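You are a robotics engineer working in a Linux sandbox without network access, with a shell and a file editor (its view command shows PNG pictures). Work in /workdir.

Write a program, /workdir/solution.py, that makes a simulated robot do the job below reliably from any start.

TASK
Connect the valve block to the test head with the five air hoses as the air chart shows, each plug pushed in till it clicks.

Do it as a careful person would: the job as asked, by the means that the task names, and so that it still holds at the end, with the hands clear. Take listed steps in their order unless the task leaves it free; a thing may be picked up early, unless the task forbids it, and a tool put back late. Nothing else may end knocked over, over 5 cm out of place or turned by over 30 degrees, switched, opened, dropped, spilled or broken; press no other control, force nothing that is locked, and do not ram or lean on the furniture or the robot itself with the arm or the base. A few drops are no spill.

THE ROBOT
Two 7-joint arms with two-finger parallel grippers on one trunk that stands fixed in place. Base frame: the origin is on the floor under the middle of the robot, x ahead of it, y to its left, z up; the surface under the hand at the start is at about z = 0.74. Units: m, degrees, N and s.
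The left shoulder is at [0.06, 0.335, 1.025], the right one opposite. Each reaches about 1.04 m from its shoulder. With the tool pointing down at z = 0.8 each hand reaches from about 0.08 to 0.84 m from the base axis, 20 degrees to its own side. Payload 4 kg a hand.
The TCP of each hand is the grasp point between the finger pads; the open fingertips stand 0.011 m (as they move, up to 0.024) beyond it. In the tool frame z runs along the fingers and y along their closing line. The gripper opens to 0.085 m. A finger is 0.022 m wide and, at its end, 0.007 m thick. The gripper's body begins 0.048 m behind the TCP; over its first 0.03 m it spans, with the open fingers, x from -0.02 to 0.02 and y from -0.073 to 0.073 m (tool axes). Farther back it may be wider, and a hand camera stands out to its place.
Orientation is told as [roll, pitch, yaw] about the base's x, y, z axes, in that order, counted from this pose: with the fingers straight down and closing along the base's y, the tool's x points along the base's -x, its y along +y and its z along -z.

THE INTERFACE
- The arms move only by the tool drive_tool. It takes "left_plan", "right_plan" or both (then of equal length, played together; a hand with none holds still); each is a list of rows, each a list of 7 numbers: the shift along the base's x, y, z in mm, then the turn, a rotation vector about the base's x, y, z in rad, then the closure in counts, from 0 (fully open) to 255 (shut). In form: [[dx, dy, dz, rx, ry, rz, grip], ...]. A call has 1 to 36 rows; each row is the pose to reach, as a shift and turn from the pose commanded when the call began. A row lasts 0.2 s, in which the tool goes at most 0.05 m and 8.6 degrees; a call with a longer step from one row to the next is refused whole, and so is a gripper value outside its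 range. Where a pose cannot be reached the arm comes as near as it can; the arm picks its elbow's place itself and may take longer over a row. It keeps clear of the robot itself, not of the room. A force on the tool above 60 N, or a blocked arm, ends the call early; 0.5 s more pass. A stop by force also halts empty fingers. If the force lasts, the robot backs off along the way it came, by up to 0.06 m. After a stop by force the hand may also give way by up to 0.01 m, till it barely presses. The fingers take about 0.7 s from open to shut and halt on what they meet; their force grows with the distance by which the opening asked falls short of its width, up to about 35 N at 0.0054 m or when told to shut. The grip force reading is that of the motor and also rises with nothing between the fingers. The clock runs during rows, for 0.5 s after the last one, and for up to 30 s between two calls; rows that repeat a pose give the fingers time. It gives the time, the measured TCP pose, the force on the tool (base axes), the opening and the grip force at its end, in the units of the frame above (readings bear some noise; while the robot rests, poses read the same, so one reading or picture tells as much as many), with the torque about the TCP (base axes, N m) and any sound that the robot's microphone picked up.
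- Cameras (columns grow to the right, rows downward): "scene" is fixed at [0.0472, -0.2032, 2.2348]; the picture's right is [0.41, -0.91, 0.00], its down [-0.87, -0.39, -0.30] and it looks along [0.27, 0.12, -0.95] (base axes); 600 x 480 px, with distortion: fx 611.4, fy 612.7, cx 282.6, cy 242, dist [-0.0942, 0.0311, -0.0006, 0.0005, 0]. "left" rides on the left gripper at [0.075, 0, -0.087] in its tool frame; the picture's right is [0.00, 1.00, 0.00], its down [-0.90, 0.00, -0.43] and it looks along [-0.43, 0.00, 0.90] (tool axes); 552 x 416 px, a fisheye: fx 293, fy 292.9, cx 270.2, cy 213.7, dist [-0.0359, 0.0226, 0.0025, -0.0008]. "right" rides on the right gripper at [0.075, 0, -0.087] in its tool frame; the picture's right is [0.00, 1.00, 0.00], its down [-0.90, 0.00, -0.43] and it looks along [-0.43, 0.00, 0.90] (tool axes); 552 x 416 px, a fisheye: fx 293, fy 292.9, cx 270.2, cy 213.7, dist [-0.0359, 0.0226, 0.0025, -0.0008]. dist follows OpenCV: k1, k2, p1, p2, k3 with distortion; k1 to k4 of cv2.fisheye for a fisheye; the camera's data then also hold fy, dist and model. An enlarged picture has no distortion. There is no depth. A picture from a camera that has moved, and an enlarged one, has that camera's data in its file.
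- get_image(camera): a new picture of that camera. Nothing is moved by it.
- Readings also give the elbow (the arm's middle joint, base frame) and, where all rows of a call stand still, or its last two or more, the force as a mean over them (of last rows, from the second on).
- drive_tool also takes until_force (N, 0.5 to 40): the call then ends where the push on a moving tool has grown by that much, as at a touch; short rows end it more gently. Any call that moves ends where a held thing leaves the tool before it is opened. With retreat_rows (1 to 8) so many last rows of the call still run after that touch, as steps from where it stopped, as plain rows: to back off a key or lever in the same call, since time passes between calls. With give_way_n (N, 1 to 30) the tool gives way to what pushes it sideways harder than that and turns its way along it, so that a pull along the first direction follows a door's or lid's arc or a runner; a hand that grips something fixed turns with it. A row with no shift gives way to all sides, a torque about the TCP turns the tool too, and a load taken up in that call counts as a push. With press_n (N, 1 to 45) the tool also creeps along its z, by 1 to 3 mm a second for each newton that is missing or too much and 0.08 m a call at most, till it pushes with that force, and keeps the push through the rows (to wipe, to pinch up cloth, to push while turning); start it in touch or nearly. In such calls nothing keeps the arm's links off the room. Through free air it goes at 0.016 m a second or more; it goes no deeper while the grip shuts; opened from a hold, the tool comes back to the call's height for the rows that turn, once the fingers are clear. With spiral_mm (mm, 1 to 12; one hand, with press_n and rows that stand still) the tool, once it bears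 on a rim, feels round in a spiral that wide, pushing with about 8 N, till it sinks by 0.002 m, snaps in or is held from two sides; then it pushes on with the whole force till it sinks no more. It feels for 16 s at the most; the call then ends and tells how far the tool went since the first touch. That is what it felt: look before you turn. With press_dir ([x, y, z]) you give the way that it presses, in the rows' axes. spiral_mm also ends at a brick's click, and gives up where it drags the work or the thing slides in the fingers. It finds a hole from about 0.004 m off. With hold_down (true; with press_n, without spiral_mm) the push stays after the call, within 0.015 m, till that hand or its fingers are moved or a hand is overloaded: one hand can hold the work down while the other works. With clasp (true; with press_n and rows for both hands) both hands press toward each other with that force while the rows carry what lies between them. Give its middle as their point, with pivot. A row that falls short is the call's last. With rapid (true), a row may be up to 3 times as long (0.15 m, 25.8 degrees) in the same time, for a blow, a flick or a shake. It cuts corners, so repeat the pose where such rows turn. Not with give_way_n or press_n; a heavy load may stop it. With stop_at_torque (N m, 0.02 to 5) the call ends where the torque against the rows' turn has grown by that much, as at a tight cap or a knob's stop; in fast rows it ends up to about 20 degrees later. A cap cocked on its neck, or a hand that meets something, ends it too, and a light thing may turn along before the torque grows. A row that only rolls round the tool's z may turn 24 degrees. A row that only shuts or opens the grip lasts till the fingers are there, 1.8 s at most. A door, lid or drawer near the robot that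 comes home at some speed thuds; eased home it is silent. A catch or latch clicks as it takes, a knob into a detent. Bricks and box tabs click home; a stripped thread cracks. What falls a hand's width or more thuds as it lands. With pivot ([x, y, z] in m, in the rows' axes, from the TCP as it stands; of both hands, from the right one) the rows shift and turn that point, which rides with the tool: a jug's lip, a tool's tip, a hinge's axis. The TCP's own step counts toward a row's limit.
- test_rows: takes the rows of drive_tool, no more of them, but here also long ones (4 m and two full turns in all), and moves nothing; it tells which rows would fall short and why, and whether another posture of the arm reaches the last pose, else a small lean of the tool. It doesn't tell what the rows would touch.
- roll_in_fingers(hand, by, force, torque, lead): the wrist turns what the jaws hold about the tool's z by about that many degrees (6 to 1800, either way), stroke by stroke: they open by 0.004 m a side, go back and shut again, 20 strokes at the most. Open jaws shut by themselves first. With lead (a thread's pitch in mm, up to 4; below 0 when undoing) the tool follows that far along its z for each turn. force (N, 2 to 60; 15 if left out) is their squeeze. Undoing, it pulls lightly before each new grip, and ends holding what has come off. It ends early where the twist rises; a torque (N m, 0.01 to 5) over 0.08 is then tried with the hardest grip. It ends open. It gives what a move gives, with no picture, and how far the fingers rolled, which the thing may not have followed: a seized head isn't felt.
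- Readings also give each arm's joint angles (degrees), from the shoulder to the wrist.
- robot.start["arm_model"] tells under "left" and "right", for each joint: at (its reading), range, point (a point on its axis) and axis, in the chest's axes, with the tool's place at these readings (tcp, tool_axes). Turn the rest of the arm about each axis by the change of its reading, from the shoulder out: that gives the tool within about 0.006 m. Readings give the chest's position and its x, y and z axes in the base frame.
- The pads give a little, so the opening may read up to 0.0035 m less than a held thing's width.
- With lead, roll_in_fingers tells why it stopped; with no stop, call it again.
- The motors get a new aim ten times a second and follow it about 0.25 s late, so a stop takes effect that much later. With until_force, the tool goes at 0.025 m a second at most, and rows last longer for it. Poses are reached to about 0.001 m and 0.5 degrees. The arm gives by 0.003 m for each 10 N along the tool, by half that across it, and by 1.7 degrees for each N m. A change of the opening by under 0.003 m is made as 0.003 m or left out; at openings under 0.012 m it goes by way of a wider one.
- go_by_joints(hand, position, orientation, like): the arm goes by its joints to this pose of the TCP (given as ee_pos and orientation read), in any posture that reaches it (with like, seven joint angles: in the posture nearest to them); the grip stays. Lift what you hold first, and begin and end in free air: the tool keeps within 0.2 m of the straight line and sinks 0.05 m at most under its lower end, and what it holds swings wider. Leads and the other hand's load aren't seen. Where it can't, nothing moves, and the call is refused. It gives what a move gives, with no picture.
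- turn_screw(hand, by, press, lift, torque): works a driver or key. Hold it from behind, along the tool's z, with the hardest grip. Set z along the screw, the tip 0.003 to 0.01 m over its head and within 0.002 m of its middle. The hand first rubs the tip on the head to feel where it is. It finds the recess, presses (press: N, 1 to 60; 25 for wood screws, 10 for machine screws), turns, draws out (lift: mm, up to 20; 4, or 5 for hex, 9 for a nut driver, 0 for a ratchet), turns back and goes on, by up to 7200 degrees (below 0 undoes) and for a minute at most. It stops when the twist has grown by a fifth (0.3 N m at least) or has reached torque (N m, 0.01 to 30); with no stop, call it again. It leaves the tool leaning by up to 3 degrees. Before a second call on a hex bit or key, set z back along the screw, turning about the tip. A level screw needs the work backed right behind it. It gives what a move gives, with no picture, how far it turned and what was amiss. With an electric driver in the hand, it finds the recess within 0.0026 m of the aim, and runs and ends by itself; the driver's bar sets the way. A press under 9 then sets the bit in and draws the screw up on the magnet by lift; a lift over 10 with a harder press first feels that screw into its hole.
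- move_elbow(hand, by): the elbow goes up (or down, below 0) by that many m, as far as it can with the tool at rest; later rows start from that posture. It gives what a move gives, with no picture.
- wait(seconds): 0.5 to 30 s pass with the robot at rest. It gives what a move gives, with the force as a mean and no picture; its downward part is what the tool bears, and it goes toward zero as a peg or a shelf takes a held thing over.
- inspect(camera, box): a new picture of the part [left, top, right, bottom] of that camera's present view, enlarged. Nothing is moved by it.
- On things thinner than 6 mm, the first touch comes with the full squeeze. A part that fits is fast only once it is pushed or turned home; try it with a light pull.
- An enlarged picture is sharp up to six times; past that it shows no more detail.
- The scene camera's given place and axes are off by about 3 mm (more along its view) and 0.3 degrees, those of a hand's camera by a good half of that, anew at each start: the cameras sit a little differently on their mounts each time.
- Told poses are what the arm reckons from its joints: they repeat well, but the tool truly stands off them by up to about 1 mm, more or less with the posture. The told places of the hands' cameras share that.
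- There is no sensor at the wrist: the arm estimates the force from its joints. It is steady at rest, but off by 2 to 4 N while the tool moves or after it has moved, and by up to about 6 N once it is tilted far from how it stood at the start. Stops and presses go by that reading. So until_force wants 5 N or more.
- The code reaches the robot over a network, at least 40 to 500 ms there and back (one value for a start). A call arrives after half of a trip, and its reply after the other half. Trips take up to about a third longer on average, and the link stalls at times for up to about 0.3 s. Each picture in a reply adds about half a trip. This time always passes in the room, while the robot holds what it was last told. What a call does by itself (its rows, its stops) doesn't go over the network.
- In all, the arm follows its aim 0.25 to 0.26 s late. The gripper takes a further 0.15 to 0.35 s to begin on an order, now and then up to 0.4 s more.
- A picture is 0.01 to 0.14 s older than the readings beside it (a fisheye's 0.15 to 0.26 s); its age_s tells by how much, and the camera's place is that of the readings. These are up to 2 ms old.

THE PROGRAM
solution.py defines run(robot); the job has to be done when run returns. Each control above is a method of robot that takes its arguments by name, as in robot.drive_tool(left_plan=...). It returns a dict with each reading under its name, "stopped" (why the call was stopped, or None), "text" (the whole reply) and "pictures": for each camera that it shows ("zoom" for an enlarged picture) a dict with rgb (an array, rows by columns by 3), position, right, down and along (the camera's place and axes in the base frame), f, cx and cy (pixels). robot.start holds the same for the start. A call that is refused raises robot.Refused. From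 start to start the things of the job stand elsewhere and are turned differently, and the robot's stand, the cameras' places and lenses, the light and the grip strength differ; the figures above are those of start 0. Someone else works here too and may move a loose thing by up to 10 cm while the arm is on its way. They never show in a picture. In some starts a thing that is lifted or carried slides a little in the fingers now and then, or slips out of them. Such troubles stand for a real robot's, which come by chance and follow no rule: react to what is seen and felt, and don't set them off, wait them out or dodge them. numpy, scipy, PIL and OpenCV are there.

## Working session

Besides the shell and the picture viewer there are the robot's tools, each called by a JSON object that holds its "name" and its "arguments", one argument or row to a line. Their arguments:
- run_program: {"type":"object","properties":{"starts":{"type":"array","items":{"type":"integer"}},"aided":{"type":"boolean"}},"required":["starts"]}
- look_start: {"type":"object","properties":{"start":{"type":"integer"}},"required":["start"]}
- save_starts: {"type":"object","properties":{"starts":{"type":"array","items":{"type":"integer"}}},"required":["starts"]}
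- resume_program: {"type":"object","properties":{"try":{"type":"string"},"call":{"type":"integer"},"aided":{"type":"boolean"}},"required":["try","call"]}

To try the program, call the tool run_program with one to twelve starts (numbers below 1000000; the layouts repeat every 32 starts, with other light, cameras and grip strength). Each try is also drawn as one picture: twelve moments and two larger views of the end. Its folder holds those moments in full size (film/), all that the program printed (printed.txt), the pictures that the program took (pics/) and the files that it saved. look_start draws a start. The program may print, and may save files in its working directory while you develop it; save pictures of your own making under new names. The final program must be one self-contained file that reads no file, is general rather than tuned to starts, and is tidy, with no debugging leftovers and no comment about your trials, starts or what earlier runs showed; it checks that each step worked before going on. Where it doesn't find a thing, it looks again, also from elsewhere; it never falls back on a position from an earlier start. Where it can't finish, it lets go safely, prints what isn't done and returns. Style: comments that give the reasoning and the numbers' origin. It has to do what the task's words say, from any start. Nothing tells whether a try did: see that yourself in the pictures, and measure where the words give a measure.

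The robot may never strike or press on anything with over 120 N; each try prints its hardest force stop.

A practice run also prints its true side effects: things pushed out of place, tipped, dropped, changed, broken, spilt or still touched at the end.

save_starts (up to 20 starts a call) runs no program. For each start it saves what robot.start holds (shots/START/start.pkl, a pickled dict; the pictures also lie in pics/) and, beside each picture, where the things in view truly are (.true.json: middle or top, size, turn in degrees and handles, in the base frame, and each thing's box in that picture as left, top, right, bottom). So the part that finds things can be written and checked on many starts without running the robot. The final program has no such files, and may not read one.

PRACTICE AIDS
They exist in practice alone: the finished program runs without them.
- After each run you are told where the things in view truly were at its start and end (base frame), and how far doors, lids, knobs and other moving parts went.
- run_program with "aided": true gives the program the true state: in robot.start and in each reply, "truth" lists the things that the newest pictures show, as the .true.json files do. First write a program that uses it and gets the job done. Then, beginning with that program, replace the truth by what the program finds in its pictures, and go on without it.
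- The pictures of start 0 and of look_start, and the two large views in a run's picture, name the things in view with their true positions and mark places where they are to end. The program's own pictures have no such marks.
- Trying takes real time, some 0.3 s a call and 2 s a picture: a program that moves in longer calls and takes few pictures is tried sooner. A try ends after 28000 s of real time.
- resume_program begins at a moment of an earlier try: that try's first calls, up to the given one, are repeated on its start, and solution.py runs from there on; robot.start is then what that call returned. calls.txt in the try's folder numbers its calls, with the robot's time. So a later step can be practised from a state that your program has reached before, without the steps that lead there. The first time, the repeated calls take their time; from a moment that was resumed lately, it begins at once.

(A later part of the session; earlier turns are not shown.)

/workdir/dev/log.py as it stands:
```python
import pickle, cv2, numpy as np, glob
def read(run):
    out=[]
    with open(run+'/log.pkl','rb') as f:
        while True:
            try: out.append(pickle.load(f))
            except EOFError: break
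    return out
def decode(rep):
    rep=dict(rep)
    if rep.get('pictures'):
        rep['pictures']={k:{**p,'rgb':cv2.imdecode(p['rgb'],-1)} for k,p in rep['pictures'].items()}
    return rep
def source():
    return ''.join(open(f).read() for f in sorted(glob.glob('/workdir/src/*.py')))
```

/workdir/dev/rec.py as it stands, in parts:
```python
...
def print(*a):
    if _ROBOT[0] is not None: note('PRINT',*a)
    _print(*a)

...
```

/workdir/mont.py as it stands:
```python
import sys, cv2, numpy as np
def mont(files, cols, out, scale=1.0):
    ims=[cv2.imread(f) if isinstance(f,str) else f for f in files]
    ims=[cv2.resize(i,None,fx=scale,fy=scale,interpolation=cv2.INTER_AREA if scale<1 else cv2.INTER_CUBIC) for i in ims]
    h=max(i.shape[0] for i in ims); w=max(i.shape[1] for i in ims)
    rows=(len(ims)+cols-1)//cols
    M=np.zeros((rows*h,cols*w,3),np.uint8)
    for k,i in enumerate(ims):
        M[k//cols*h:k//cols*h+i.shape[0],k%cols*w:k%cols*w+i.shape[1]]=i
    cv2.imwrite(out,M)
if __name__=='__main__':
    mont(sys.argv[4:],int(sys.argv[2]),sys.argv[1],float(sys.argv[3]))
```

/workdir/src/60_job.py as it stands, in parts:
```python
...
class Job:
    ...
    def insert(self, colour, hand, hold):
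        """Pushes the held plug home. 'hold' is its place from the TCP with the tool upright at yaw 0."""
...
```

View /workdir/view/tilts.png

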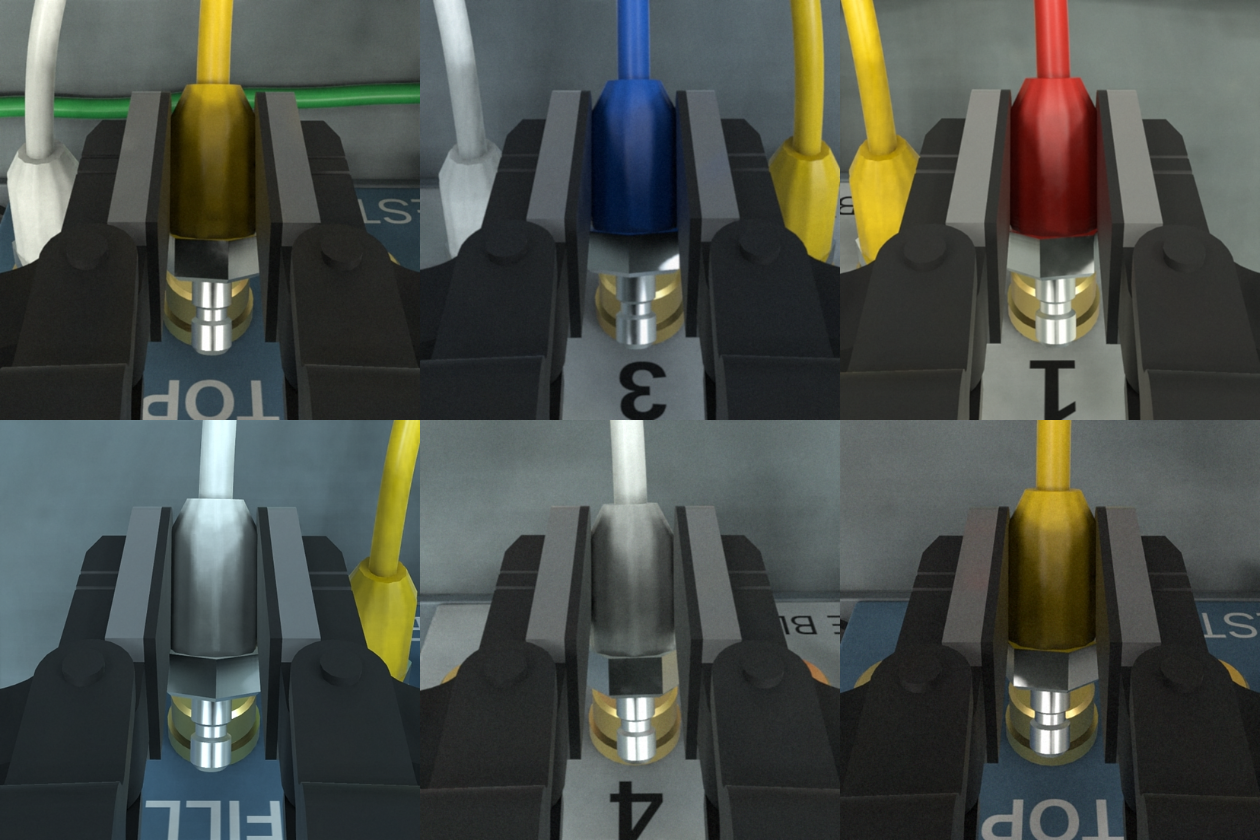

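```bash
cd /workdir && cat dev/resume.py dev/rec.py dev/replay.py; ls dev; python3 - <<'E'
import sys; sys.path.insert(0,'dev')
from replay import *
for run,a,b,c in (('runs/065_start388',106,112,'white'),('runs/045_start135',177,184,'yellow'),('runs/065_start346',69,76,'yellow'),('runs/052_start203',143,147,'blue')):
    L=read(run); print(run)
    for k in range(a,b):
        r=L[k][2]
        print(k,r.get('right_ee_pos'),r.get('right_width'),[(t['centre'],t.get('tilt'),t['yaw']) for t in r.get('truth',[]) if t['name']==c+' hose plug'])
E
```

```text
# usage: python dev/resume.py RUN:CALL ... ; builds solution.py that takes up the job state of those runs
exec(open('/workdir/dev/replay.py').read())
import subprocess
S={}
for a in sys.argv[1:]:
    if ':' not in a: continue
    d,i=a.split(':'); P=Past('runs/'+d); j=P.job; i=int(i)
    t=[l[2]['time'] for l in P.L[:i+1] if 'time' in l[2]][-1]
    S[a]=dict(pos=P.L[i][2]['left_ee_pos'],t=t,mount={h:j.arms.mount[h].tolist() for h in HANDS},bal={h:j.arms.balance[h].tolist() for h in HANDS},
      off={h:j.arms.offset[h].tolist() for h in HANDS},rows={h:(w.middle.tolist(),float(w.yaw)) for h,w in j.rows.items()},seated=sorted(P.seated(i)))
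subprocess.run('./build.sh',shell=True)
extra=''.join(open(a).read() for a in sys.argv[1:] if ':' not in a)
open('solution.py','a').write('''
_S=%r
_init=Job.__init__
def __init__(self,robot):
    robot.start=dict(robot.start); robot.start['pictures']={h:robot.get_image(camera=h)['pictures'][h] for h in HANDS}
    _init(self,robot)
    s=min(_S.values(),key=lambda s:abs(s['t']-robot.start['time'])+1000*np.abs(np.subtract(s['pos'],robot.start['left_ee_pos'])).sum())
    a=self.arms
    for h in HANDS: a.mount[h],a.balance[h],a.offset[h]=np.array(s['mount'][h]),np.array(s['bal'][h]),np.array(s['off'][h])
    self.rows={h:Row(np.array(m),y) for h,(m,y) in s['rows'].items()}; self.rows['left'].boxes=VALVE_BLOCK; self.rows['right'].boxes=TEST_HEAD
    self.middle=np.mean([r.middle for r in self.rows.values()],0); self.floor={h:r.middle[2]-PORT_HEIGHT for h,r in self.rows.items()}
    self.chart=%r; self.seated=set(map(tuple,s['seated']))
    _pk.dump((a.mount,a.balance,{h:(w.middle,w.yaw) for h,w in self.rows.items()}),open('setup.pkl','wb'))
Job.__init__=__init__
Job.MAX_ROUNDS=14
'''%(S,CHART)+extra)
print({k:v['seated'] for k,v in S.items()})


# ---------------- development only ----------------
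import pickle as _pk, time as _time, traceback as _tb
class Recorder:
    def __init__(s, robot):
        s._r = robot; s.start = robot.start; s.Refused = robot.Refused; s.tag = ''
        s._f = open('log.pkl', 'wb'); s._put('start', {}, robot.start); s.n = 0
    def _put(s, name, kw, rep):
        rep = dict(rep)
        if rep.get('pictures'):
            rep['pictures'] = {k: {**p, 'rgb': cv2.imencode('.png', np.ascontiguousarray(p['rgb']))[1]} for k, p in rep['pictures'].items()}
        _pk.dump((name, kw, rep, s.tag), s._f); s._f.flush()
    def __getattr__(s, name):
        f = getattr(s._r, name)
        def g(**kw):
            try:
                rep = f(**kw)
            except s.Refused as e:
                s._put(name, kw, {'refused': str(e)}); raise
            s.n += 1; s._put(name, kw, rep); s.last = rep
            return rep
        return g
_run = run
def run(robot):
    np.set_printoptions(precision=4, suppress=True, linewidth=200)
    t = _time.process_time()
    _run(Recorder(robot))
    print('cpu', round(_time.process_time() - t, 1))
_ROBOT=[None]
_Rec=Recorder
class Recorder(_Rec):
    def __init__(s,robot): _Rec.__init__(s,robot); _ROBOT[0]=s
Job.MAX_ROUNDS=40
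def note(*a, layout=None, shift=None):
    r=_ROBOT[0]
    txt=' '.join(np.array2string(x,precision=1) if isinstance(x,np.ndarray) else '%.3g'%x if isinstance(x,float) else 'shift %s %s g%.2f at %s yaw %.0f by %s turn %.0f o%.0f lift %.0f cost %.2f'%(x.colour,x.grip.hand,x.gain,x.grip.point[:2].round(3),np.degrees(x.grip.yaw),x.move[:2].round(3),np.degrees(x.turn),1000*x.grip.opening,1000*x.lift,x.grip.cost) if isinstance(x,Shift) else str(x) for x in a)
    with open('notes.txt','a') as f: f.write(f'[{r.n}] {txt}\n')
    if layout is not None:
        M=layout.bench; PAL={'red':(0,0,255),'yellow':(0,220,255),'green':(0,200,0),'blue':(255,120,0),'white':(255,255,255)}
        im=np.zeros(M.seen.shape+(3,),np.float32); im[M.seen]=70; im[M.clutter]=(90,0,90)
        for c in COLOURS: im=im*(1-M.maps[c][...,None])+M.maps[c][...,None]*np.array(PAL[c])
        im=im.astype(np.uint8); im[M.hanging&(im.max(-1)<100)]=(110,110,30)
        px=lambda p:tuple(int(v) for v in M.cell(p)[::-1])
        for h in layout.hoses.values():
            im[M.cell(h.curve)]=0
            for p in h.plugs:
                if p: cv2.line(im,px(p.at(0.046)),px(p.at(-0.01)),(255,0,255),1)
        if shift:
            cv2.arrowedLine(im,px(shift.grip.point),px(shift.grip.point+shift.move),(255,0,255),2)
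        im=im[::-1,::-1][35:290,50:-50].copy(); cv2.putText(im,f'{r.n} {txt}'[:48],(5,20),0,0.6,(255,255,0),1); cv2.imwrite('map_%03d.png'%r.n,im)
        _pk.dump((layout.chains,shift and (shift.colour,flat(shift.grip.point),flat(shift.move),shift.turn,shift.grip.opening,None)),open('chains_%03d.pkl'%r.n,'wb'))
_print=print
def print(*a):
    if _ROBOT[0] is not None: note('PRINT',*a)
    _print(*a)

def true_hold(colour,pose):
    P=[t for t in _ROBOT[0].last.get('truth',[]) if t['name']==colour+' hose plug']
    P=sorted(P,key=lambda t:np.linalg.norm(np.array(t['centre'])-pose.position))[:1]
    return ' '.join('%s tilt %.0f yaw %s'%(np.round(1000*pose.rotation.inv().apply(np.array(t['centre'])-pose.position),1),t.get('tilt',0)-90+np.degrees(pose.angles[1]),t['yaw']) for t in P)
import sys,glob,os,pickle; sys.path.insert(0,'/workdir/dev'); sys.path.insert(0,'/workdir')
from log import *
from mont import mont
def note(*a,**k): pass
def true_hold(*a): return ''
exec(source())
np.set_printoptions(precision=3,suppress=True,linewidth=200)
class Replay:
    class Refused(Exception): pass
    def __init__(s,L): s.L=L; s.i=0; s.start=decode(L[0][2])
    def __getattr__(s,name):
        def g(**kw):
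            s.i+=1; n,_,r,_=s.L[s.i]; assert n==name,(s.i,n,name); return decode(r)
        return g
CHART={'red':{'left':0,'right':1},'yellow':{'left':1,'right':3},'blue':{'left':2,'right':0},'white':{'left':3,'right':4},'green':{'left':4,'right':2}}
class Past:
    def __init__(s,d):
        s.d=d; s.L=read(d); r=Replay(s.L)
        if 'left' not in r.start['pictures'] or 'right' not in r.start['pictures']: r.start['pictures']={h:decode(s.L[k+1][2])['pictures'][h] for k,h in enumerate(HANDS)}
        s.job=job=Job(r); c=d+'/setup.pkl'
        if os.path.exists(c):
            job.arms.mount,job.arms.balance,rows=pickle.load(open(c,'rb'))
            job.rows={h:Row(m,y) for h,(m,y) in rows.items()}; job.rows['left'].boxes=VALVE_BLOCK; job.rows['right'].boxes=TEST_HEAD
            job.middle=np.mean([row.middle for row in job.rows.values()],0); job.floor={h:row.middle[2]-PORT_HEIGHT for h,row in job.rows.items()}
        else:
            job.rise(); job.unwind(); job.calibrate(); job.measure_ports(job.find_fixtures())
            pickle.dump((job.arms.mount,job.arms.balance,{h:(w.middle,w.yaw) for h,w in job.rows.items()}),open(c,'wb'))
        job.chart=CHART
        s.surveys=[int(f[-7:-4]) for f in sorted(glob.glob(d+'/map_*.png'))]
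    def view(s,i):
        n,kw,r,_=s.L[i]; return s.job.arms.view(kw['camera'],list(decode(r)['pictures'].values())[0])
    def seated(s,i):
        out=set()
        for l in s.L[max(0,i-2):i+1]:
            for t in l[2].get('truth',[]):
                if t['name'].endswith('plug'):
                    c=t['name'].split()[0]
                    for h in HANDS:
                        if np.linalg.norm(s.job.port(c,h)-[0.01,0,0]-t['centre'])<0.008: out.add((h,CHART[c][h]))
        return out
    def layout(s,i=None,missed=()):
        i=i or s.surveys[0]; job=s.job; job.seated=s.seated(i)
        idx=[i-1,i]
        while s.L[idx[0]-2][0]=='get_image' and s.L[idx[0]-3][0]=='get_image': idx=[idx[0]-3,idx[0]-2]+idx
        connected=[c for c in COLOURS if c not in dict(job.missing())]
        return Layout(BenchMap([s.view(k) for k in idx],job.rows,job.middle[2]-PORT_HEIGHT,job.seated,connected),job.rows,CHART,job.seated,missed)
RUNS={k:'runs/017_start%d'%k for k in (0,2,12,13,14,15,16,17,18,19)}
RUNS.update({k:'runs/015_start%d'%k for k in range(6,12)}); RUNS.update({k:'runs/014_start%d'%k for k in (3,4,5)})
PAL={'red':(0,0,255),'yellow':(0,220,255),'green':(0,200,0),'blue':(255,120,0),'white':(255,255,255)}
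def render(Y,txt=''):
    M=Y.bench; im=np.zeros(M.seen.shape+(3,),np.float32); im[M.seen]=70; im[M.clutter]=(90,0,90)
    for c in COLOURS: im=im*(1-M.maps[c][...,None])+M.maps[c][...,None]*np.array(PAL[c])
    return im.astype(np.uint8)
def px(Y,p): c=Y.bench.cell(p); return (int(c[1]),int(c[0]))
def finish(im,txt):
    im=im[::-1,::-1][35:290,50:-50].copy(); cv2.putText(im,txt,(5,20),0,0.6,(255,255,0),1); return im
brief.py
cams.pkl
charts.pkl
collect.py
data.py
edit.py
exp_carry.py
exp_collect.py
exp_droop.py
exp_drop.py
exp_fault.py
exp_hold.py
exp_lift.py
holds.py
log.py
rec.py
replay.py
resume.py
setups.pkl
setups.py
shifts1.pkl
show.py
runs/065_start388
106 None None [([0.62, -0.006, 0.792], 89, 90.0), ([0.591, -0.301, 0.819], 121, 103.0)]
107 [0.5808, -0.3, 0.8326] 0.0161 [([0.62, -0.006, 0.792], 89, 90.0), ([0.591, -0.301, 0.819], 121, 103.0)]
108 [0.4341, -0.2535, 0.7697] 0.0161 [([0.62, -0.006, 0.792], 89, 90.0), ([0.434, -0.264, 0.756], 120, 11.0)]
109 [0.4338, -0.2534, 0.7685] 0.024 [([0.62, -0.006, 0.792], 89, 90.0), ([0.439, -0.27, 0.749], 90, 26.0)]
110 [0.4336, -0.2537, 0.8901] 0.024 [([0.62, -0.006, 0.792], 89, 90.0), ([0.438, -0.27, 0.878], 105, 17.0)]
111 [0.4798, -0.3291, 1.0391] 0.0851 [([0.62, -0.006, 0.792], 90, 91.0), ([0.25, -0.169, 0.525], 26, -46.0)]
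runs/045_start135
177 None None [([0.62, 0.166, 0.792], 90, 90.0), ([0.59, -0.165, 0.821], 123, 97.0)]
178 [0.5799, -0.1647, 0.8348] 0.0165 [([0.62, 0.166, 0.792], 90, 90.0), ([0.59, -0.165, 0.821], 123, 97.0)]
179 [0.4926, -0.2445, 0.7715] 0.0165 [([0.62, 0.166, 0.792], 90, 90.0), ([0.489, -0.254, 0.757], 122, -9.0)]
180 [0.4919, -0.2446, 0.7703] 0.0241 [([0.62, 0.166, 0.792], 90, 90.0), ([0.492, -0.262, 0.749], 92, 12.0)]
181 [0.4924, -0.2449, 0.8899] 0.0241 [([0.62, 0.166, 0.792], 90, 90.0), ([0.493, -0.262, 0.749], 92, 15.0)]
182 [0.4795, -0.229, 1.0404] 0.0853 [([0.62, 0.166, 0.792], 90, 90.0), ([0.493, -0.262, 0.749], 92, 15.0)]
183 None None [([0.62, 0.166, 0.792], 90, 90.0), ([0.493, -0.262, 0.749], 92, 15.0)]
runs/065_start346
69 None None [([0.62, 0.116, 0.792], 90, 90.0), ([0.592, -0.215, 0.807], 93, 91.0)]
70 [0.5866, -0.2158, 0.8266] 0.0164 [([0.62, 0.116, 0.792], 90, 90.0), ([0.592, -0.215, 0.807], 93, 91.0)]
71 [0.5558, -0.3042, 0.7701] 0.0164 [([0.62, 0.116, 0.792], 90, 91.0), ([0.555, -0.313, 0.752], 105, -4.0)]
72 [0.5553, -0.3039, 0.7698] 0.0242 [([0.62, 0.116, 0.792], 90, 91.0), ([0.56, -0.323, 0.749], 85, 20.0)]
73 [0.5553, -0.304, 0.8904] 0.0242 [([0.62, 0.116, 0.792], 90, 91.0), ([0.561, -0.323, 0.749], 86, 21.0)]
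74 [0.4798, -0.2804, 1.0405] 0.085 [([0.62, 0.116, 0.792], 90, 91.0), ([0.562, -0.323, 0.749], 85, 21.0)]
75 None None [([0.62, 0.116, 0.792], 90, 91.0), ([0.562, -0.323, 0.749], 85, 21.0)]
runs/052_start203
143 None None [([0.541, -0.02, 0.819], 123, 77.0), ([0.516, -0.208, 0.832], 90, 90.0)]
144 [0.412, -0.5426, 0.7694] 0.0159 [([0.403, 0.013, 0.757], 122, 161.0), ([0.413, -0.553, 0.752], 93, 7.0)]
145 [0.412, -0.5432, 0.7697] 0.0244 [([0.406, 0.013, 0.748], 90, 175.0), ([0.414, -0.555, 0.748], 90, 4.0)]
146 [0.4117, -0.5433, 0.8902] 0.0244 [([0.406, 0.014, 0.748], 87, 175.0), ([0.414, -0.555, 0.748], 90, 4.0)]
```

```bash
cd /workdir && cp -r src src_v11 2>/dev/null; ls; wc -l src/*; cat src/60_job.py
```

```text
base_exp.py
build.sh
dev
e1.py
exp1.py
exp2.py
final.sh
geo.py
mont.py
pics
runs
shots
solution.py
solution_final_v1.py
solution_final_v2.py
src
src_v1
src_v10
src_v11
src_v2
src_v3
src_v4
src_v5
src_v6
src_v7
src_v8
src_v9
start0
t1.py
t10.py
t11.py
t12.py
t13.py
t14.py
t15.py
t16.py
t17.py
t18.py
t19.py
t2.py
t20.py
t21.py
t22.py
t23.py
t24.py
t25.py
t26.py
t27.py
t28.py
t29.py
t3.py
t30.py
t31.py
t32.py
t33.py
t34.py
t35.py
t36.py
t37.py
t38.py
t39.py
t4.py
t40.py
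t41.py
t42.py
t43.py
t44.py
t45.py
t46.py
t47.py
t48.py
t49.py
t5.py
t50.py
t51.py
t52.out
t52.py
t53.py
t54.py
t55.py
t6.py
t7.py
t8.py
t9.py
view
     7 src/00_doc.py
   143 src/10_core.py
    84 src/20_ports.py
   114 src/25_chart.py
   236 src/30_map.py
   162 src/35_plug.py
   518 src/40_plan.py
   160 src/50_arms.py
   548 src/60_job.py
  1972 total


# ======================================================================== the job

class Job:
    # A posture from which each wrist has its full outward turn, with the elbows up and out.
    POSTURE = {"left": [5, 20, -32, 80, 10, 82, 143], "right": [-35, 26, -68, 85, 24, 85, 147]}
    TRAVEL = 0.15               # TCP above the bench: the fingertips clear the valves by 18 mm
    CARRY = 0.11                # with a plug: they clear the seated ones by 26 mm
    MOST_PITCH = np.radians(11)     # leaning further over a port, the gripper would touch the fixture
    CLEAR = 0.2                 # a held plug's fit scores 0.3 to 0.5 where its tip shows, else below 0.15
    MAX_ROUNDS, MAX_BLIND = 60, 6

    def __init__(self, robot):
        self.arms = Arms(robot)
        self.rows, self.middle, self.chart = None, None, None
        self.floor = {hand: BENCH_Z for hand in HANDS}  # as each arm reckons it
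        self.seated = set()                             # (hand, port) of the plugs that have clicked
        self.checked = False                            # whether all ten were then seen to be home
        self.carried = {}                               # hand: the poses it went through with a plug
        self.attempts, self.pressed = Counter(), Counter()
        self.tried = defaultdict(list)                  # colour: where its hose was gripped to be moved
        self.shifts = 0                                 # since the last hose was connected
        self.tugged = False                             # whether a pull has stopped a carry since then
        self.missed = []                                # where grips on plugs have failed since then
        self.blind = 0                                  # rounds in a row that didn't find what they looked for
        self.reached_for = set()                        # hoses that were tried in vain as they lie among loops

    # ---- finding the fixtures and reading the chart ----

    def unwind(self):
        """Brings an arm that has wound itself up back into the known posture, well above the work."""
        arms = self.arms
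        # The last joint only follows the tool's yaw.
        wound = [hand for hand in HANDS
                 if abs(np.subtract(arms.reading[hand + "_joint angles"], self.POSTURE[hand])[:6]).max() > 70]
        homes = {hand: [0.42, SIDE[hand] * 0.24 - 0.06, 1.14] for hand in HANDS}
        for hand in wound:
            note("unwind", hand, arms.reading[hand + "_joint angles"])
            # It may run into a joint's end on the way, less so with the wrist in the middle of its turn.
            for yaw in (0.0, np.pi / 2):
                with suppress(Setback):
                    arms.move({side: [Pose(home, SIDE[side] * yaw)] for side, home in homes.items()})
                if arms.pose(hand).position[2] > BENCH_Z + 0.28:
                    break
            else:
                raise Setback(f"the {hand} arm can't rise clear of the work")
            arms.call("go_by_joints", hand=hand, position=homes[hand], orientation=[0, 0, 0], like=self.POSTURE[hand])
        return bool(wound)

    def calibrate(self):
        """Measures where each hand's camera truly sits, and its colour cast."""
        arms = self.arms
        for hand in HANDS:
            picture = arms.robot.start["pictures"][hand]
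            tint = np.median(picture["rgb"][60:200, 150:400], (0, 1))   # mostly bench, above the fingers
            arms.balance[hand] = tint / tint.mean()
            mount = measure_mount(arms.view(hand, picture))
            for x in (0.3, 0.38, 0.46):                             # with something else behind the fingers
                if mount is None:
                    arms.move({side: [Pose([x, SIDE[side] * 0.3, 1.05])] for side in HANDS})
                    mount = measure_mount(arms.look(hand))
            if mount is not None:                                   # else the told place has to do
                arms.mount[hand] = mount

    def find_fixtures(self):
        """Rough places of the two rows of ports; each hand serves the one on its side."""
        found = []
        for x, spread, pitch in ((0.44, 0.17, -15), (0.5, 0.25, -20), (0.36, 0.12, -25), (0.56, 0.33, -10)):
            self.arms.move({hand: [Pose([x, SIDE[hand] * spread - 0.06, 1.1], 0, np.radians(pitch))] for hand in HANDS})
            found += [f for hand in HANDS for f in find_rows(self.arms.look(hand)) if f[0] > 0.15]
            rows = [row for _, row in sorted(found, key=lambda f: -f[0])]
            others = [row for row in rows if abs(row.middle[1] - rows[0].middle[1]) > 5 * PORT_PITCH]
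            if others:
                return dict(zip(HANDS, sorted([rows[0], others[0]], key=lambda row: -row.middle[1])))
        raise Setback("the valve block and the test head were not both found")

    def measure_ports(self, rough):
        """Each hand measures its row from close by, so that its arm's own errors cancel.

        Returns the lettering at the ports. The tool leans back to keep the fingers out of the way.
        """
        arms = self.arms
        views, rows = {hand: [] for hand in HANDS}, {}
        for back, aside, up, pitch in ((0.05, 0, 0.098, -35), (0.03, 0, 0.083, -10), (0.07, 0.02, 0.09, -30),
                                       (0.04, -0.02, 0.1, -20)):
            arms.move({hand: [Pose(row.middle - back * row.inward + aside * row.leftward + up * UP, row.yaw,
                                   np.radians(pitch))] for hand, row in rough.items()})
            for hand, row in rough.items():
                if rows.get(hand) is None:
                    views[hand].append(arms.look_at(hand, row.middle + 0.009 * row.inward + 0.012 * UP, (140, 60)))
                    rows[hand] = fit_row(row, views[hand])
            if None not in rows.values():
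                break
        else:
            raise Setback("the ports could not be measured")
        # Between its ports the test head is blue and the valve block bare aluminium.
        faces = {hand: views[hand][0].sample((row.ports[:4] + row.ports[1:])[None] / 2 + COUPLER_LENGTH * row.inward)
                 for hand, row in rows.items()}
        bluer = max(HANDS, key=lambda hand: np.median(faces[hand][..., 2] / (faces[hand][..., 0] + 1)))
        for hand, row in rows.items():
            row.boxes = TEST_HEAD if hand == bluer else VALVE_BLOCK
        self.rows = rows
        self.middle = np.mean([row.middle for row in rows.values()], 0)
        self.floor = {hand: row.middle[2] - PORT_HEIGHT for hand, row in rows.items()}
        return {hand: port_labels(rows[hand], views[hand][0]) for hand in HANDS}

    def find_chart(self, labels):
        """Looks for the chart behind the fixtures, from several places if need be."""
        arms = self.arms
        self.go_to_survey()
        for hand, aside, up in (("left", 0.26, 0.36), ("left", 0.16, 0.42), ("left", 0.38, 0.36),
                                ("right", -0.2, 0.38), ("left", 0.26, 0.46), ("right", -0.36, 0.38)):
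            place = [self.middle[0] - 0.07, self.middle[1] + aside, self.floor[hand] + up]
            arms.move({hand: [Pose(place, 0, np.radians(-40))]})
            bars = find_bars(arms.look(hand))
            if bars is not None:
                low, high = np.vstack(bars).min(0), np.vstack(bars).max(0)
                # The labels stand out by half a bar's length on each side.
                self.chart = read_chart(arms.enlarge(hand, (low + high) / 2, 1.1 * (high - low).max()), labels)
                if self.chart:
                    return
        raise Setback("the air chart could not be read")

    # ---- surveying ----

    def height(self, hand, above):
        return self.floor[hand] + above

    def rise(self, hands=HANDS):
        """Takes these hands straight up to where they can travel."""
        poses = {hand: self.arms.pose(hand) for hand in hands}
        low = {hand: [pose.at_height(self.height(hand, self.TRAVEL))] for hand, pose in poses.items()
               if pose.position[2] < self.height(hand, self.TRAVEL - 0.005)}
        if low:
            self.arms.move(low)

    def go_to_survey(self, shift=(0.0, 0.0)):
        """From here the two cameras see the bench from its front edge to the ports."""
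        self.rise()
        self.arms.grip = {hand: OPEN for hand in HANDS}
        paths = {hand: [Pose([self.middle[0] - 0.15 + shift[0], self.middle[1] + SIDE[hand] * (0.23 + shift[1]),
                              self.height(hand, 0.3)])] for hand in HANDS}
        self.arms.move(paths)
        if self.unwind():
            self.arms.move(paths)

    def survey(self):
        """The present Layout; where a plug doesn't show, more pictures are taken from elsewhere."""
        views = []
        for shift in ((0.0, 0.0), (0.07, -0.12), (-0.05, 0.14)):
            self.go_to_survey(shift)
            views += [self.arms.look(hand) for hand in HANDS]
            bench = BenchMap(views, self.rows, self.middle[2] - PORT_HEIGHT, self.seated, self.connected())
            layout = Layout(bench, self.rows, self.chart, self.seated, self.missed)
            if not layout.unseen and all(None not in plugs.values() for plugs in layout.plugs.values()):
                break
        return layout

    # ---- gripping ----

    def grip_pose(self, hand, point, yaw, opening):
        """The pose that grips what lies at this point, with the fingertips just off the bench."""
        foot = point * [1, 1, 0] + self.height(hand, 0.0) * UP
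        lean = least_lean(hand, foot, yaw) or 0.0
        # A hose is so thin that the fingertips must all but touch the bench.
        gap = max(0.0015 if opening == GRIP_OPENING else 0.0002, (opening / 2 + FINGER_THICKNESS) * abs(lean))
        axis = Pose(foot + SLEEVE_RADIUS * UP, self.arms.wrist_yaw(hand, yaw), 0.0, lean)
        return axis.backed(FINGERTIP + gap - SLEEVE_RADIUS)

    def approach(self, poses):
        """Takes the working hands to these poses from above, and an idle one out of their way."""
        paths = {}
        for hand in HANDS:
            idle = Pose([self.middle[0] - 0.17, self.middle[1] + SIDE[hand] * 0.45, self.height(hand, 0.3)])
            goal = poses.get(hand, idle)
            paths[hand] = [goal.at_height(max(goal.position[2], self.height(hand, self.TRAVEL + 0.05))), goal]
        self.arms.move(paths)

    def look_at_plugs(self, colour, plugs):
        """Measures each plug from where the hand will come, so that its height doesn't matter.

        Returns the plugs, and the ways in for those that have connected hoses above them.
        """
        poses = {}
        for hand, plug in plugs.items():
            pose = self.grip_pose(hand, plug.point, plug.yaw, GRIP_OPENING).backed(0.125).moved(MOUNT[0] * plug.axis)
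            bulk = placed(GRIPPER, -FINGERTIP * UP, plug.yaw)
            while fixture_gap(self.rows, self.seated, pose.position + bulk).min() < 0.012:
                pose = pose.backed(0.02)
            poses[hand] = pose
        self.approach(poses)
        found, ways = {}, {}
        for hand, plug in plugs.items():
            guess = Plug([*plug.point[:2], self.height(hand, SLEEVE_RADIUS)], plug.yaw)
            view = self.arms.look_at(hand, guess.at(0.027), 60)
            found[hand] = fit_lying_plug([view], colour, guess)
            way = way_in(view, found[hand], self.connected(), self.rows, self.seated)
            note("lying", colour, hand, 1000 * (found[hand].point - guess.point), found[hand].score, None if way is None else 1000 * way)
            if way is not None:
                ways[hand] = way
            if found[hand].score < (0.3 if hand in ways else 0.6):
                raise Setback(f"the {colour} hose's {hand} plug no longer lies where it was seen")
        return found, ways

    def take(self, colour, poses, opening, ways=None):
        """Lowers the hands into these poses and shuts them. Returns the poses they grip in."""
        arms, on_plug, ways = self.arms, opening == GRIP_OPENING, ways or {}
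        arms.grip.update({hand: SHUT if hand in ways else counts(opening) for hand in poses})
        paths, in_a_heap = {}, []
        for hand, pose in poses.items():
            entry = pose.moved(ways.get(hand, 0.0))
            above = entry.backed(self.height(hand, self.TRAVEL) - pose.position[2])
            paths[hand] = [above.at_height(max(arms.pose(hand).position[2], above.position[2])), above,
                           entry.backed(0.06 if hand in ways else 0.025)]
        arms.move(paths, step=0.025)
        for hand, pose in poses.items():
            if hand in ways:
                # Just above the plug the fingers are below the hanging hoses, and push those aside.
                below = pose.backed(0.017)
                arms.move({hand: [below.moved(ways[hand]), below]}, step=0.005, until_force=10)
                arms.set_grip({hand: counts(opening)})
            try:
                arms.move({hand: [pose]}, step=0.005, until_force=10)
            except Setback:
                # Fingers that stand on one or two other hoses still reach what lies on top of those.
                short = arms.pose(hand).position[2] - pose.position[2]
                if short > 0.015:
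                    raise
                if short > 0.002:
                    in_a_heap.append(hand)
                    arms.move({hand: [arms.pose(hand).moved(0.001 * UP)]})
        arms.set_grip({hand: SHUT for hand in poses})
        low, high = (0.0135, 0.0172) if on_plug else (0.0015, 0.008)
        for hand in poses:
            if not low < arms.width(hand) < high:
                raise Setback(f"the {hand} fingers shut on {1000 * arms.width(hand):.1f} mm")
        for hand in in_a_heap:
            if not on_plug and held_colour(arms.look_at(hand, arms.pose(hand).position - 0.015 * UP, 75)) != colour:
                raise Setback(f"the {hand} fingers shut on another hose than the {colour} one")
        return {hand: arms.pose(hand) for hand in poses}

    def let_go(self, hands):
        """Opens just enough to clear a sleeve and not the neighbours, and rises."""
< truncated lines 341-373 >
...ving a plug aside, and connecting a hose ----

    def shift(self, shift):
        """Moves a hose a little, lifted over its neighbours, so that the plugs can be gripped cleanly."""
        grip, hand = shift.grip, shift.grip.hand
        self.shifts += 1
        self.reached_for.discard(shift.colour)
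        self.tried[shift.colour].append(flat(grip.point))
        pose = self.grip_pose(hand, grip.point, grip.yaw, grip.opening)
        self.approach({hand: pose.backed(0.125)})
        start = self.take(shift.colour, {hand: pose}, grip.opening)[hand]
        goal = Pose(start.position + shift.move, *(start.angles + [shift.turn, 0, 0]))
        # It is laid down from a hose's thickness up, in case another one lies there.
        self.carried[hand] = [start.moved(0.004 * UP)]
        self.carry({hand: [start.moved(shift.lift * UP), goal.moved(shift.lift * UP)]})
        del self.carried[hand]
        self.arms.move({hand: [goal.moved(0.005 * UP)]}, until_force=8)
        self.let_go([hand])

    def connect(self, colour, plugs, height, slack):
        """Picks up the hose's loose plugs, one in each hand, and plugs them in."""
        try:
            plugs, ways = self.look_at_plugs(colour, plugs)
            starts = self.take(colour, {hand: self.grip_pose(hand, plug.point, plug.yaw, GRIP_OPENING)
                                        for hand, plug in plugs.items()}, GRIP_OPENING, ways)
        except Setback as trouble:
            named = [hand for hand in plugs if hand in str(trouble)]
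            self.missed += [flat(plugs[hand].point) for hand in named or plugs]
            raise
        self.reached_for.discard(colour)
        ports = {hand: self.port(colour, hand) for hand in HANDS}
        paths, holds = {}, {}
        for hand, start in starts.items():
            row = self.rows[hand]
            holds[hand] = Plug([0, 0, max(self.height(hand, SLEEVE_RADIUS) - start.position[2], -0.019)], 0.0)
            ready = Pose(ports[hand] - 0.075 * row.inward, row.yaw).at_height(self.height(hand, self.CARRY))
            if hand == "right":                         # it waits its turn clear of the left hand
                ready.position[1] = min(ready.position[1], ports["left"][1] - 0.185)
            # To keep the hose off the bench, its plugs come together only as fast as a level arc needs.
            lifted = start.moved(height * UP - slack * heading(start.angles[0]))
            bends = [Pose(lifted.toward(ready, way).position, *lifted.toward(ready, turn).angles)
                     for way, turn in ((0.04, 0.3), (0.2, 0.6), (0.5, 0.9))]
            for pose in bends:
                pose.position[0] = min(pose.position[0], ready.position[0] - 0.02)
            self.carried[hand] = [start.moved(0.004 * UP)]
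            paths[hand] = [lifted, bends[0], *(pose.at_height(ready.position[2]) for pose in bends[1:]), ready]
        self.plug_in(colour, paths, holds)

    def plug_in(self, colour, paths, holds):
        """Carries the held plugs along these paths and inserts one after the other."""
        arms = self.arms
        while holds:
            hand = next(iter(holds))
            try:
                rest = {side: paths[side][len(self.carried[side]) - 1:] for side in holds}
                if rest[hand]:
                    self.carry(rest)
                self.insert(colour, hand, holds[hand])
            except Setback as trouble:
                # If one plug is lost once the hose is bent, the other still goes in:
                # laid down, it could spring over the bench's edge.
                kept = [side for side in holds if arms.width(side) > 0.012]
                if len(holds) < 2 or len(kept) != 1 or len(self.carried[kept[0]]) < 3:
                    raise
                print("Going on with one plug:", trouble)
                hand, = holds.keys() - kept
            del holds[hand]
            self.let_go([hand])
            for side in holds:
                # Should the second plug have to be laid down again, it is now on a tether.
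                for pose in self.carried[side]:
                    pose.position[1] = np.clip(pose.position[1], *np.add(self.port(colour, hand)[1], [-0.42, 0.42]))
                arms.move({hand: [arms.pose(hand).moved([-0.02, 0.08 * SIDE[hand], 0.03])]})

    def port(self, colour, hand):
        return self.rows[hand].ports[self.chart[colour][hand]]

    def insert(self, colour, hand, hold):
        """Pushes the held plug home. 'hold' is its place from the TCP with the tool upright at yaw 0."""
        arms, row, port = self.arms, self.rows[hand], self.port(colour, hand)

        def stand_off(above):
            # The push will tip the tool forward by 1.7 degrees; the hose's weight tips the plug back.
            pitch = min(hold.pitch - np.radians(0.7), self.MOST_PITCH)
            tip = Pose(port - 0.015 * row.inward + above * UP, row.yaw, pitch)
            return tip.moved(-tip.rotation.apply(hold.at(0.0)))

        # A plug latches at about 20 N and begins to slide in the fingers at about 30.
        for force in (25, 28, 30):
            for _ in range(2):
                # From here the camera sees the steel nipple against the brass coupler.
                pose = stand_off(0.024)
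                above = pose.at_height(max(arms.pose(hand).position[2], pose.position[2]))
                arms.move({hand: [above, pose]}, step=0.025)
                hold = self.measure_hold(colour, hand, hold)
                if hold.score > self.CLEAR:
                    break
            # Rocking makes up for 8 degrees; 9 mm further back the fingers would meet the coupler first.
            askew = hold.pitch > self.MOST_PITCH + np.radians(8) or hold.point[0] < -0.008
            # A plug that doesn't show clearly most likely hangs far askew; every third attempt goes by feel.
            if askew or (hold.score <= self.CLEAR and self.attempts[colour] % 3):
                raise Setback(f"the {colour} plug has shifted too far in the {hand} hand")
            arms.move({hand: [stand_off(0.0)]}, step=0.015)
            if self.push_home(colour, hand, hold, force):
                return
            arms.move({hand: [arms.pose(hand).moved(-0.025 * row.inward)]}, step=0.01)
        raise Setback(f"the {colour} plug didn't click in")

    def push_home(self, colour, hand, hold, force, deepest=0.018):
        """Feels for the bore and pushes until the latch clicks; tells whether it did.

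        A tip that is home reads 14 mm deep under the push, more if the plug has slid in the fingers.
        """
        arms, row, port = self.arms, self.rows[hand], self.port(colour, hand)
        clicks = arms.clicks

        def tip():
            pose = arms.pose(hand)
            return pose.position + pose.rotation.apply(hold.at(0.0))

        def press(turn, shares, **options):
            rows = [[0, 0, 0, *np.radians(share * turn).tolist(), SHUT] for share in shares]
            arms.call("drive_tool", **{hand + "_plan": rows}, press_n=force, press_dir=row.inward.tolist(),
                      pivot=(tip() - 0.004 * row.inward - arms.pose(hand).position).tolist(), **options)
            note("press", colour, hand, 1000 * row.local(tip() - port + row.middle), np.degrees(arms.pose(hand).angles), arms.clicks - clicks, str(arms.reading["stopped"])[-60:-50], true_hold(colour, arms.pose(hand)))

        press(np.zeros(3), [0, 0, 0], spiral_mm=6)
        # A nipple that is cocked by over 2 degrees jams half way in; rocking it under the push frees it.
        for pitch, yaw in ((-3, 0), (-3, 0), (6, 0), (3, 0), (-4, 3), (0, -6)):
            if arms.clicks > clicks or not 0.003 < (tip() - port) @ row.inward < deepest or arms.width(hand) < 0.012:
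                break
            press(pitch * row.leftward + yaw * UP, [0, 0, 0, 1 / 3, 2 / 3, 1, 1, 1])
        arms.relax(hand)
        if arms.clicks > clicks:
            self.seated.add((hand, self.chart[colour][hand]))
            self.carried.pop(hand, None)
        return arms.clicks > clicks

    def measure_hold(self, colour, hand, hold):
        """How the plug now lies in the fingers: its hose tilts it, and it may have slid."""
        pose = self.arms.pose(hand)
        if self.arms.width(hand) < 0.012:
            raise Setback(f"the {colour} plug slipped out of the {hand} hand")
        guess = Plug(pose.position + pose.rotation.apply(hold.point), pose.angles[0], hold.pitch - pose.angles[1])
        plug = fit_held_plug(self.arms.look_at(hand, guess.at(0.025), 75), colour, guess)
        note("hold", colour, hand, 1000 * pose.rotation.inv().apply(plug.at(0.023) - pose.position), np.degrees(plug.pitch + pose.angles[1]), plug.score, true_hold(colour, pose))
        # The pads keep it centred and straight from side to side. Its tilt counts only if the tip was seen.
        return Plug(pose.rotation.inv().apply(plug.point - pose.position) * [1, 0, 1], 0.0,
                    plug.pitch + pose.angles[1] if plug.score > self.CLEAR else hold.pitch, plug.score)

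    # ---- checking ----

    def check_seats(self):
        """Looks at all ten plugs, since a tug on a hose can unlatch one without a sound.

        One that stands out is pushed home again; one that has gone counts as loose.
        """
        arms = self.arms
        unsure, found = [(colour, hand) for colour in COLOURS for hand in HANDS], {}
        for back, aside in ((0.01, 0.0), (0.03, 0.04), (0.03, -0.04)):
            arms.grip = {hand: OPEN for hand in HANDS}
            self.approach({hand: Pose(row.middle - back * row.inward + aside * row.leftward, row.yaw)
                           .at_height(self.height(hand, self.TRAVEL)) for hand, row in self.rows.items()})
            for colour, hand in list(unsure):
                row = self.rows[hand]
                home = Plug(self.port(colour, hand) - (GRIP_AT - NIPPLE_END) * row.inward, row.yaw)
                plug = fit_seated_plug(arms.look_at(hand, home.at(0.03), 50), colour, home)
                note("seat", colour, hand, 1000 * (plug.point - home.point), plug.score)
                if plug.score > 0.5:
                    unsure.remove((colour, hand))
                    # A white sleeve's front edge doesn't show against the steel; it reads 0.5 mm short.
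                    found[colour, hand] = plug, (plug.point - home.point) @ row.inward + 0.0005 * (colour == "white")
            if not unsure:
                break
        # The plugs of a row share most of their error; one by one they scatter by 0.2 mm.
        proud = []
        for (colour, hand), (plug, depth) in found.items():
            usual = np.median([other for (_, side), (_, other) in found.items() if side == hand])
            if depth < max(usual - 0.0008, -0.002) - 0.0005 * self.pressed[colour, hand]:
                proud.append((colour, hand, plug))
        self.seated -= {(hand, self.chart[colour][hand]) for colour, hand in unsure}
        self.checked = not unsure and not proud
        for colour, hand, plug in proud:
            hold = Plug([0, 0, -0.0175], 0.0)
            pose = Pose(plug.point - hold.point, self.rows[hand].yaw)
            self.approach({hand: pose.at_height(self.height(hand, self.TRAVEL))})
            self.take(colour, {hand: pose}, GRIP_OPENING)
            self.push_home(colour, hand, hold, 28, deepest=0.013)   # if it is still latched, it won't click
            self.pressed[colour, hand] += 1
            self.let_go([hand])

    # ---- the whole ----

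    def missing(self):
        return [(colour, hand) for colour, ports in self.chart.items() for hand in HANDS
                if (hand, ports[hand]) not in self.seated]

    def connected(self):
        return [colour for colour in COLOURS if colour not in dict(self.missing())]

    def work_round(self):
        """Surveys the bench, then connects a hose or first moves one out of harm's way."""
        layout = self.survey()
        self.blind = 0 if layout.hoses else self.blind + 1
        if self.blind:
            raise Setback(f"no {layout.unseen[0]} hose is to be seen")
        # A plug that has got among the loops goes first, before more of them are laid over it.
        caught = [colour for colour in layout.loose if colour not in self.reached_for
                  and layout.can_take(colour, among_loops=True) and not layout.can_take(colour)]
        if caught:
            colour, shift = caught[0], None
            self.reached_for.add(colour)
        else:
            colour = layout.next_hose(self.attempts)
            # While no hose can be taken the moves grow bolder; while one can, each must promise more.
            caution, least = (1.0, 0.2 + 0.06 * self.shifts) if colour else (0.8 ** self.shifts, -np.inf)
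            shift = layout.best_shift(self.tried, caution, least)
        note("round", colour, caught, layout.troubles(layout.costs).min(), shift, layout=layout, shift=shift)
        if shift:
            self.shift(shift)
        elif colour:
            self.attempts[colour] += 1
            self.connect(colour, layout.plugs[colour], *layout.lift(colour, self.tugged))
            self.shifts, self.tugged, self.missed = 0, False, []
        else:
            self.reached_for, self.missed = set(), []
            raise Setback("none of the loose hoses can be gripped")

    def do(self):
        """Works in rounds; each begins with free hands and a fresh look."""
        tidy = True
        for _ in range(self.MAX_ROUNDS):
            try:
                if not tidy:
                    self.free_hands()
                    tidy = True
                self.rise()
                self.unwind()
                if self.checked or self.blind == self.MAX_BLIND:
                    break
                if not self.chart:
                    self.blind += 1
                    self.calibrate()
                    self.find_chart(self.measure_ports(self.find_fixtures()))
                    self.blind = 0
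                elif self.missing():
                    self.work_round()
                else:
                    self.check_seats()
            except (Setback, ValueError, cv2.error) as trouble:     # the last two: a picture that no fit can use
                print("Trying again:", trouble)
                tidy = False
        try:
            if not tidy:
                self.free_hands()
            if self.rows:
                self.go_to_survey()
        except Setback as trouble:
            print("The hands could not be drawn clear:", trouble)


def run(robot):
    job = Job(robot)
    job.do()
    if job.checked:
        print("All five hoses are connected as the chart shows.")
    elif not job.chart:
        print("Not done: the ports and the chart could not be made out; no hose is connected.")
    elif job.missing():
        print("Not done:", ", ".join(f"the {colour} hose's {hand} plug" for colour, hand in job.missing()))
    else:
        print("Not done: all plugs clicked, but not all were then seen to be home.")
```

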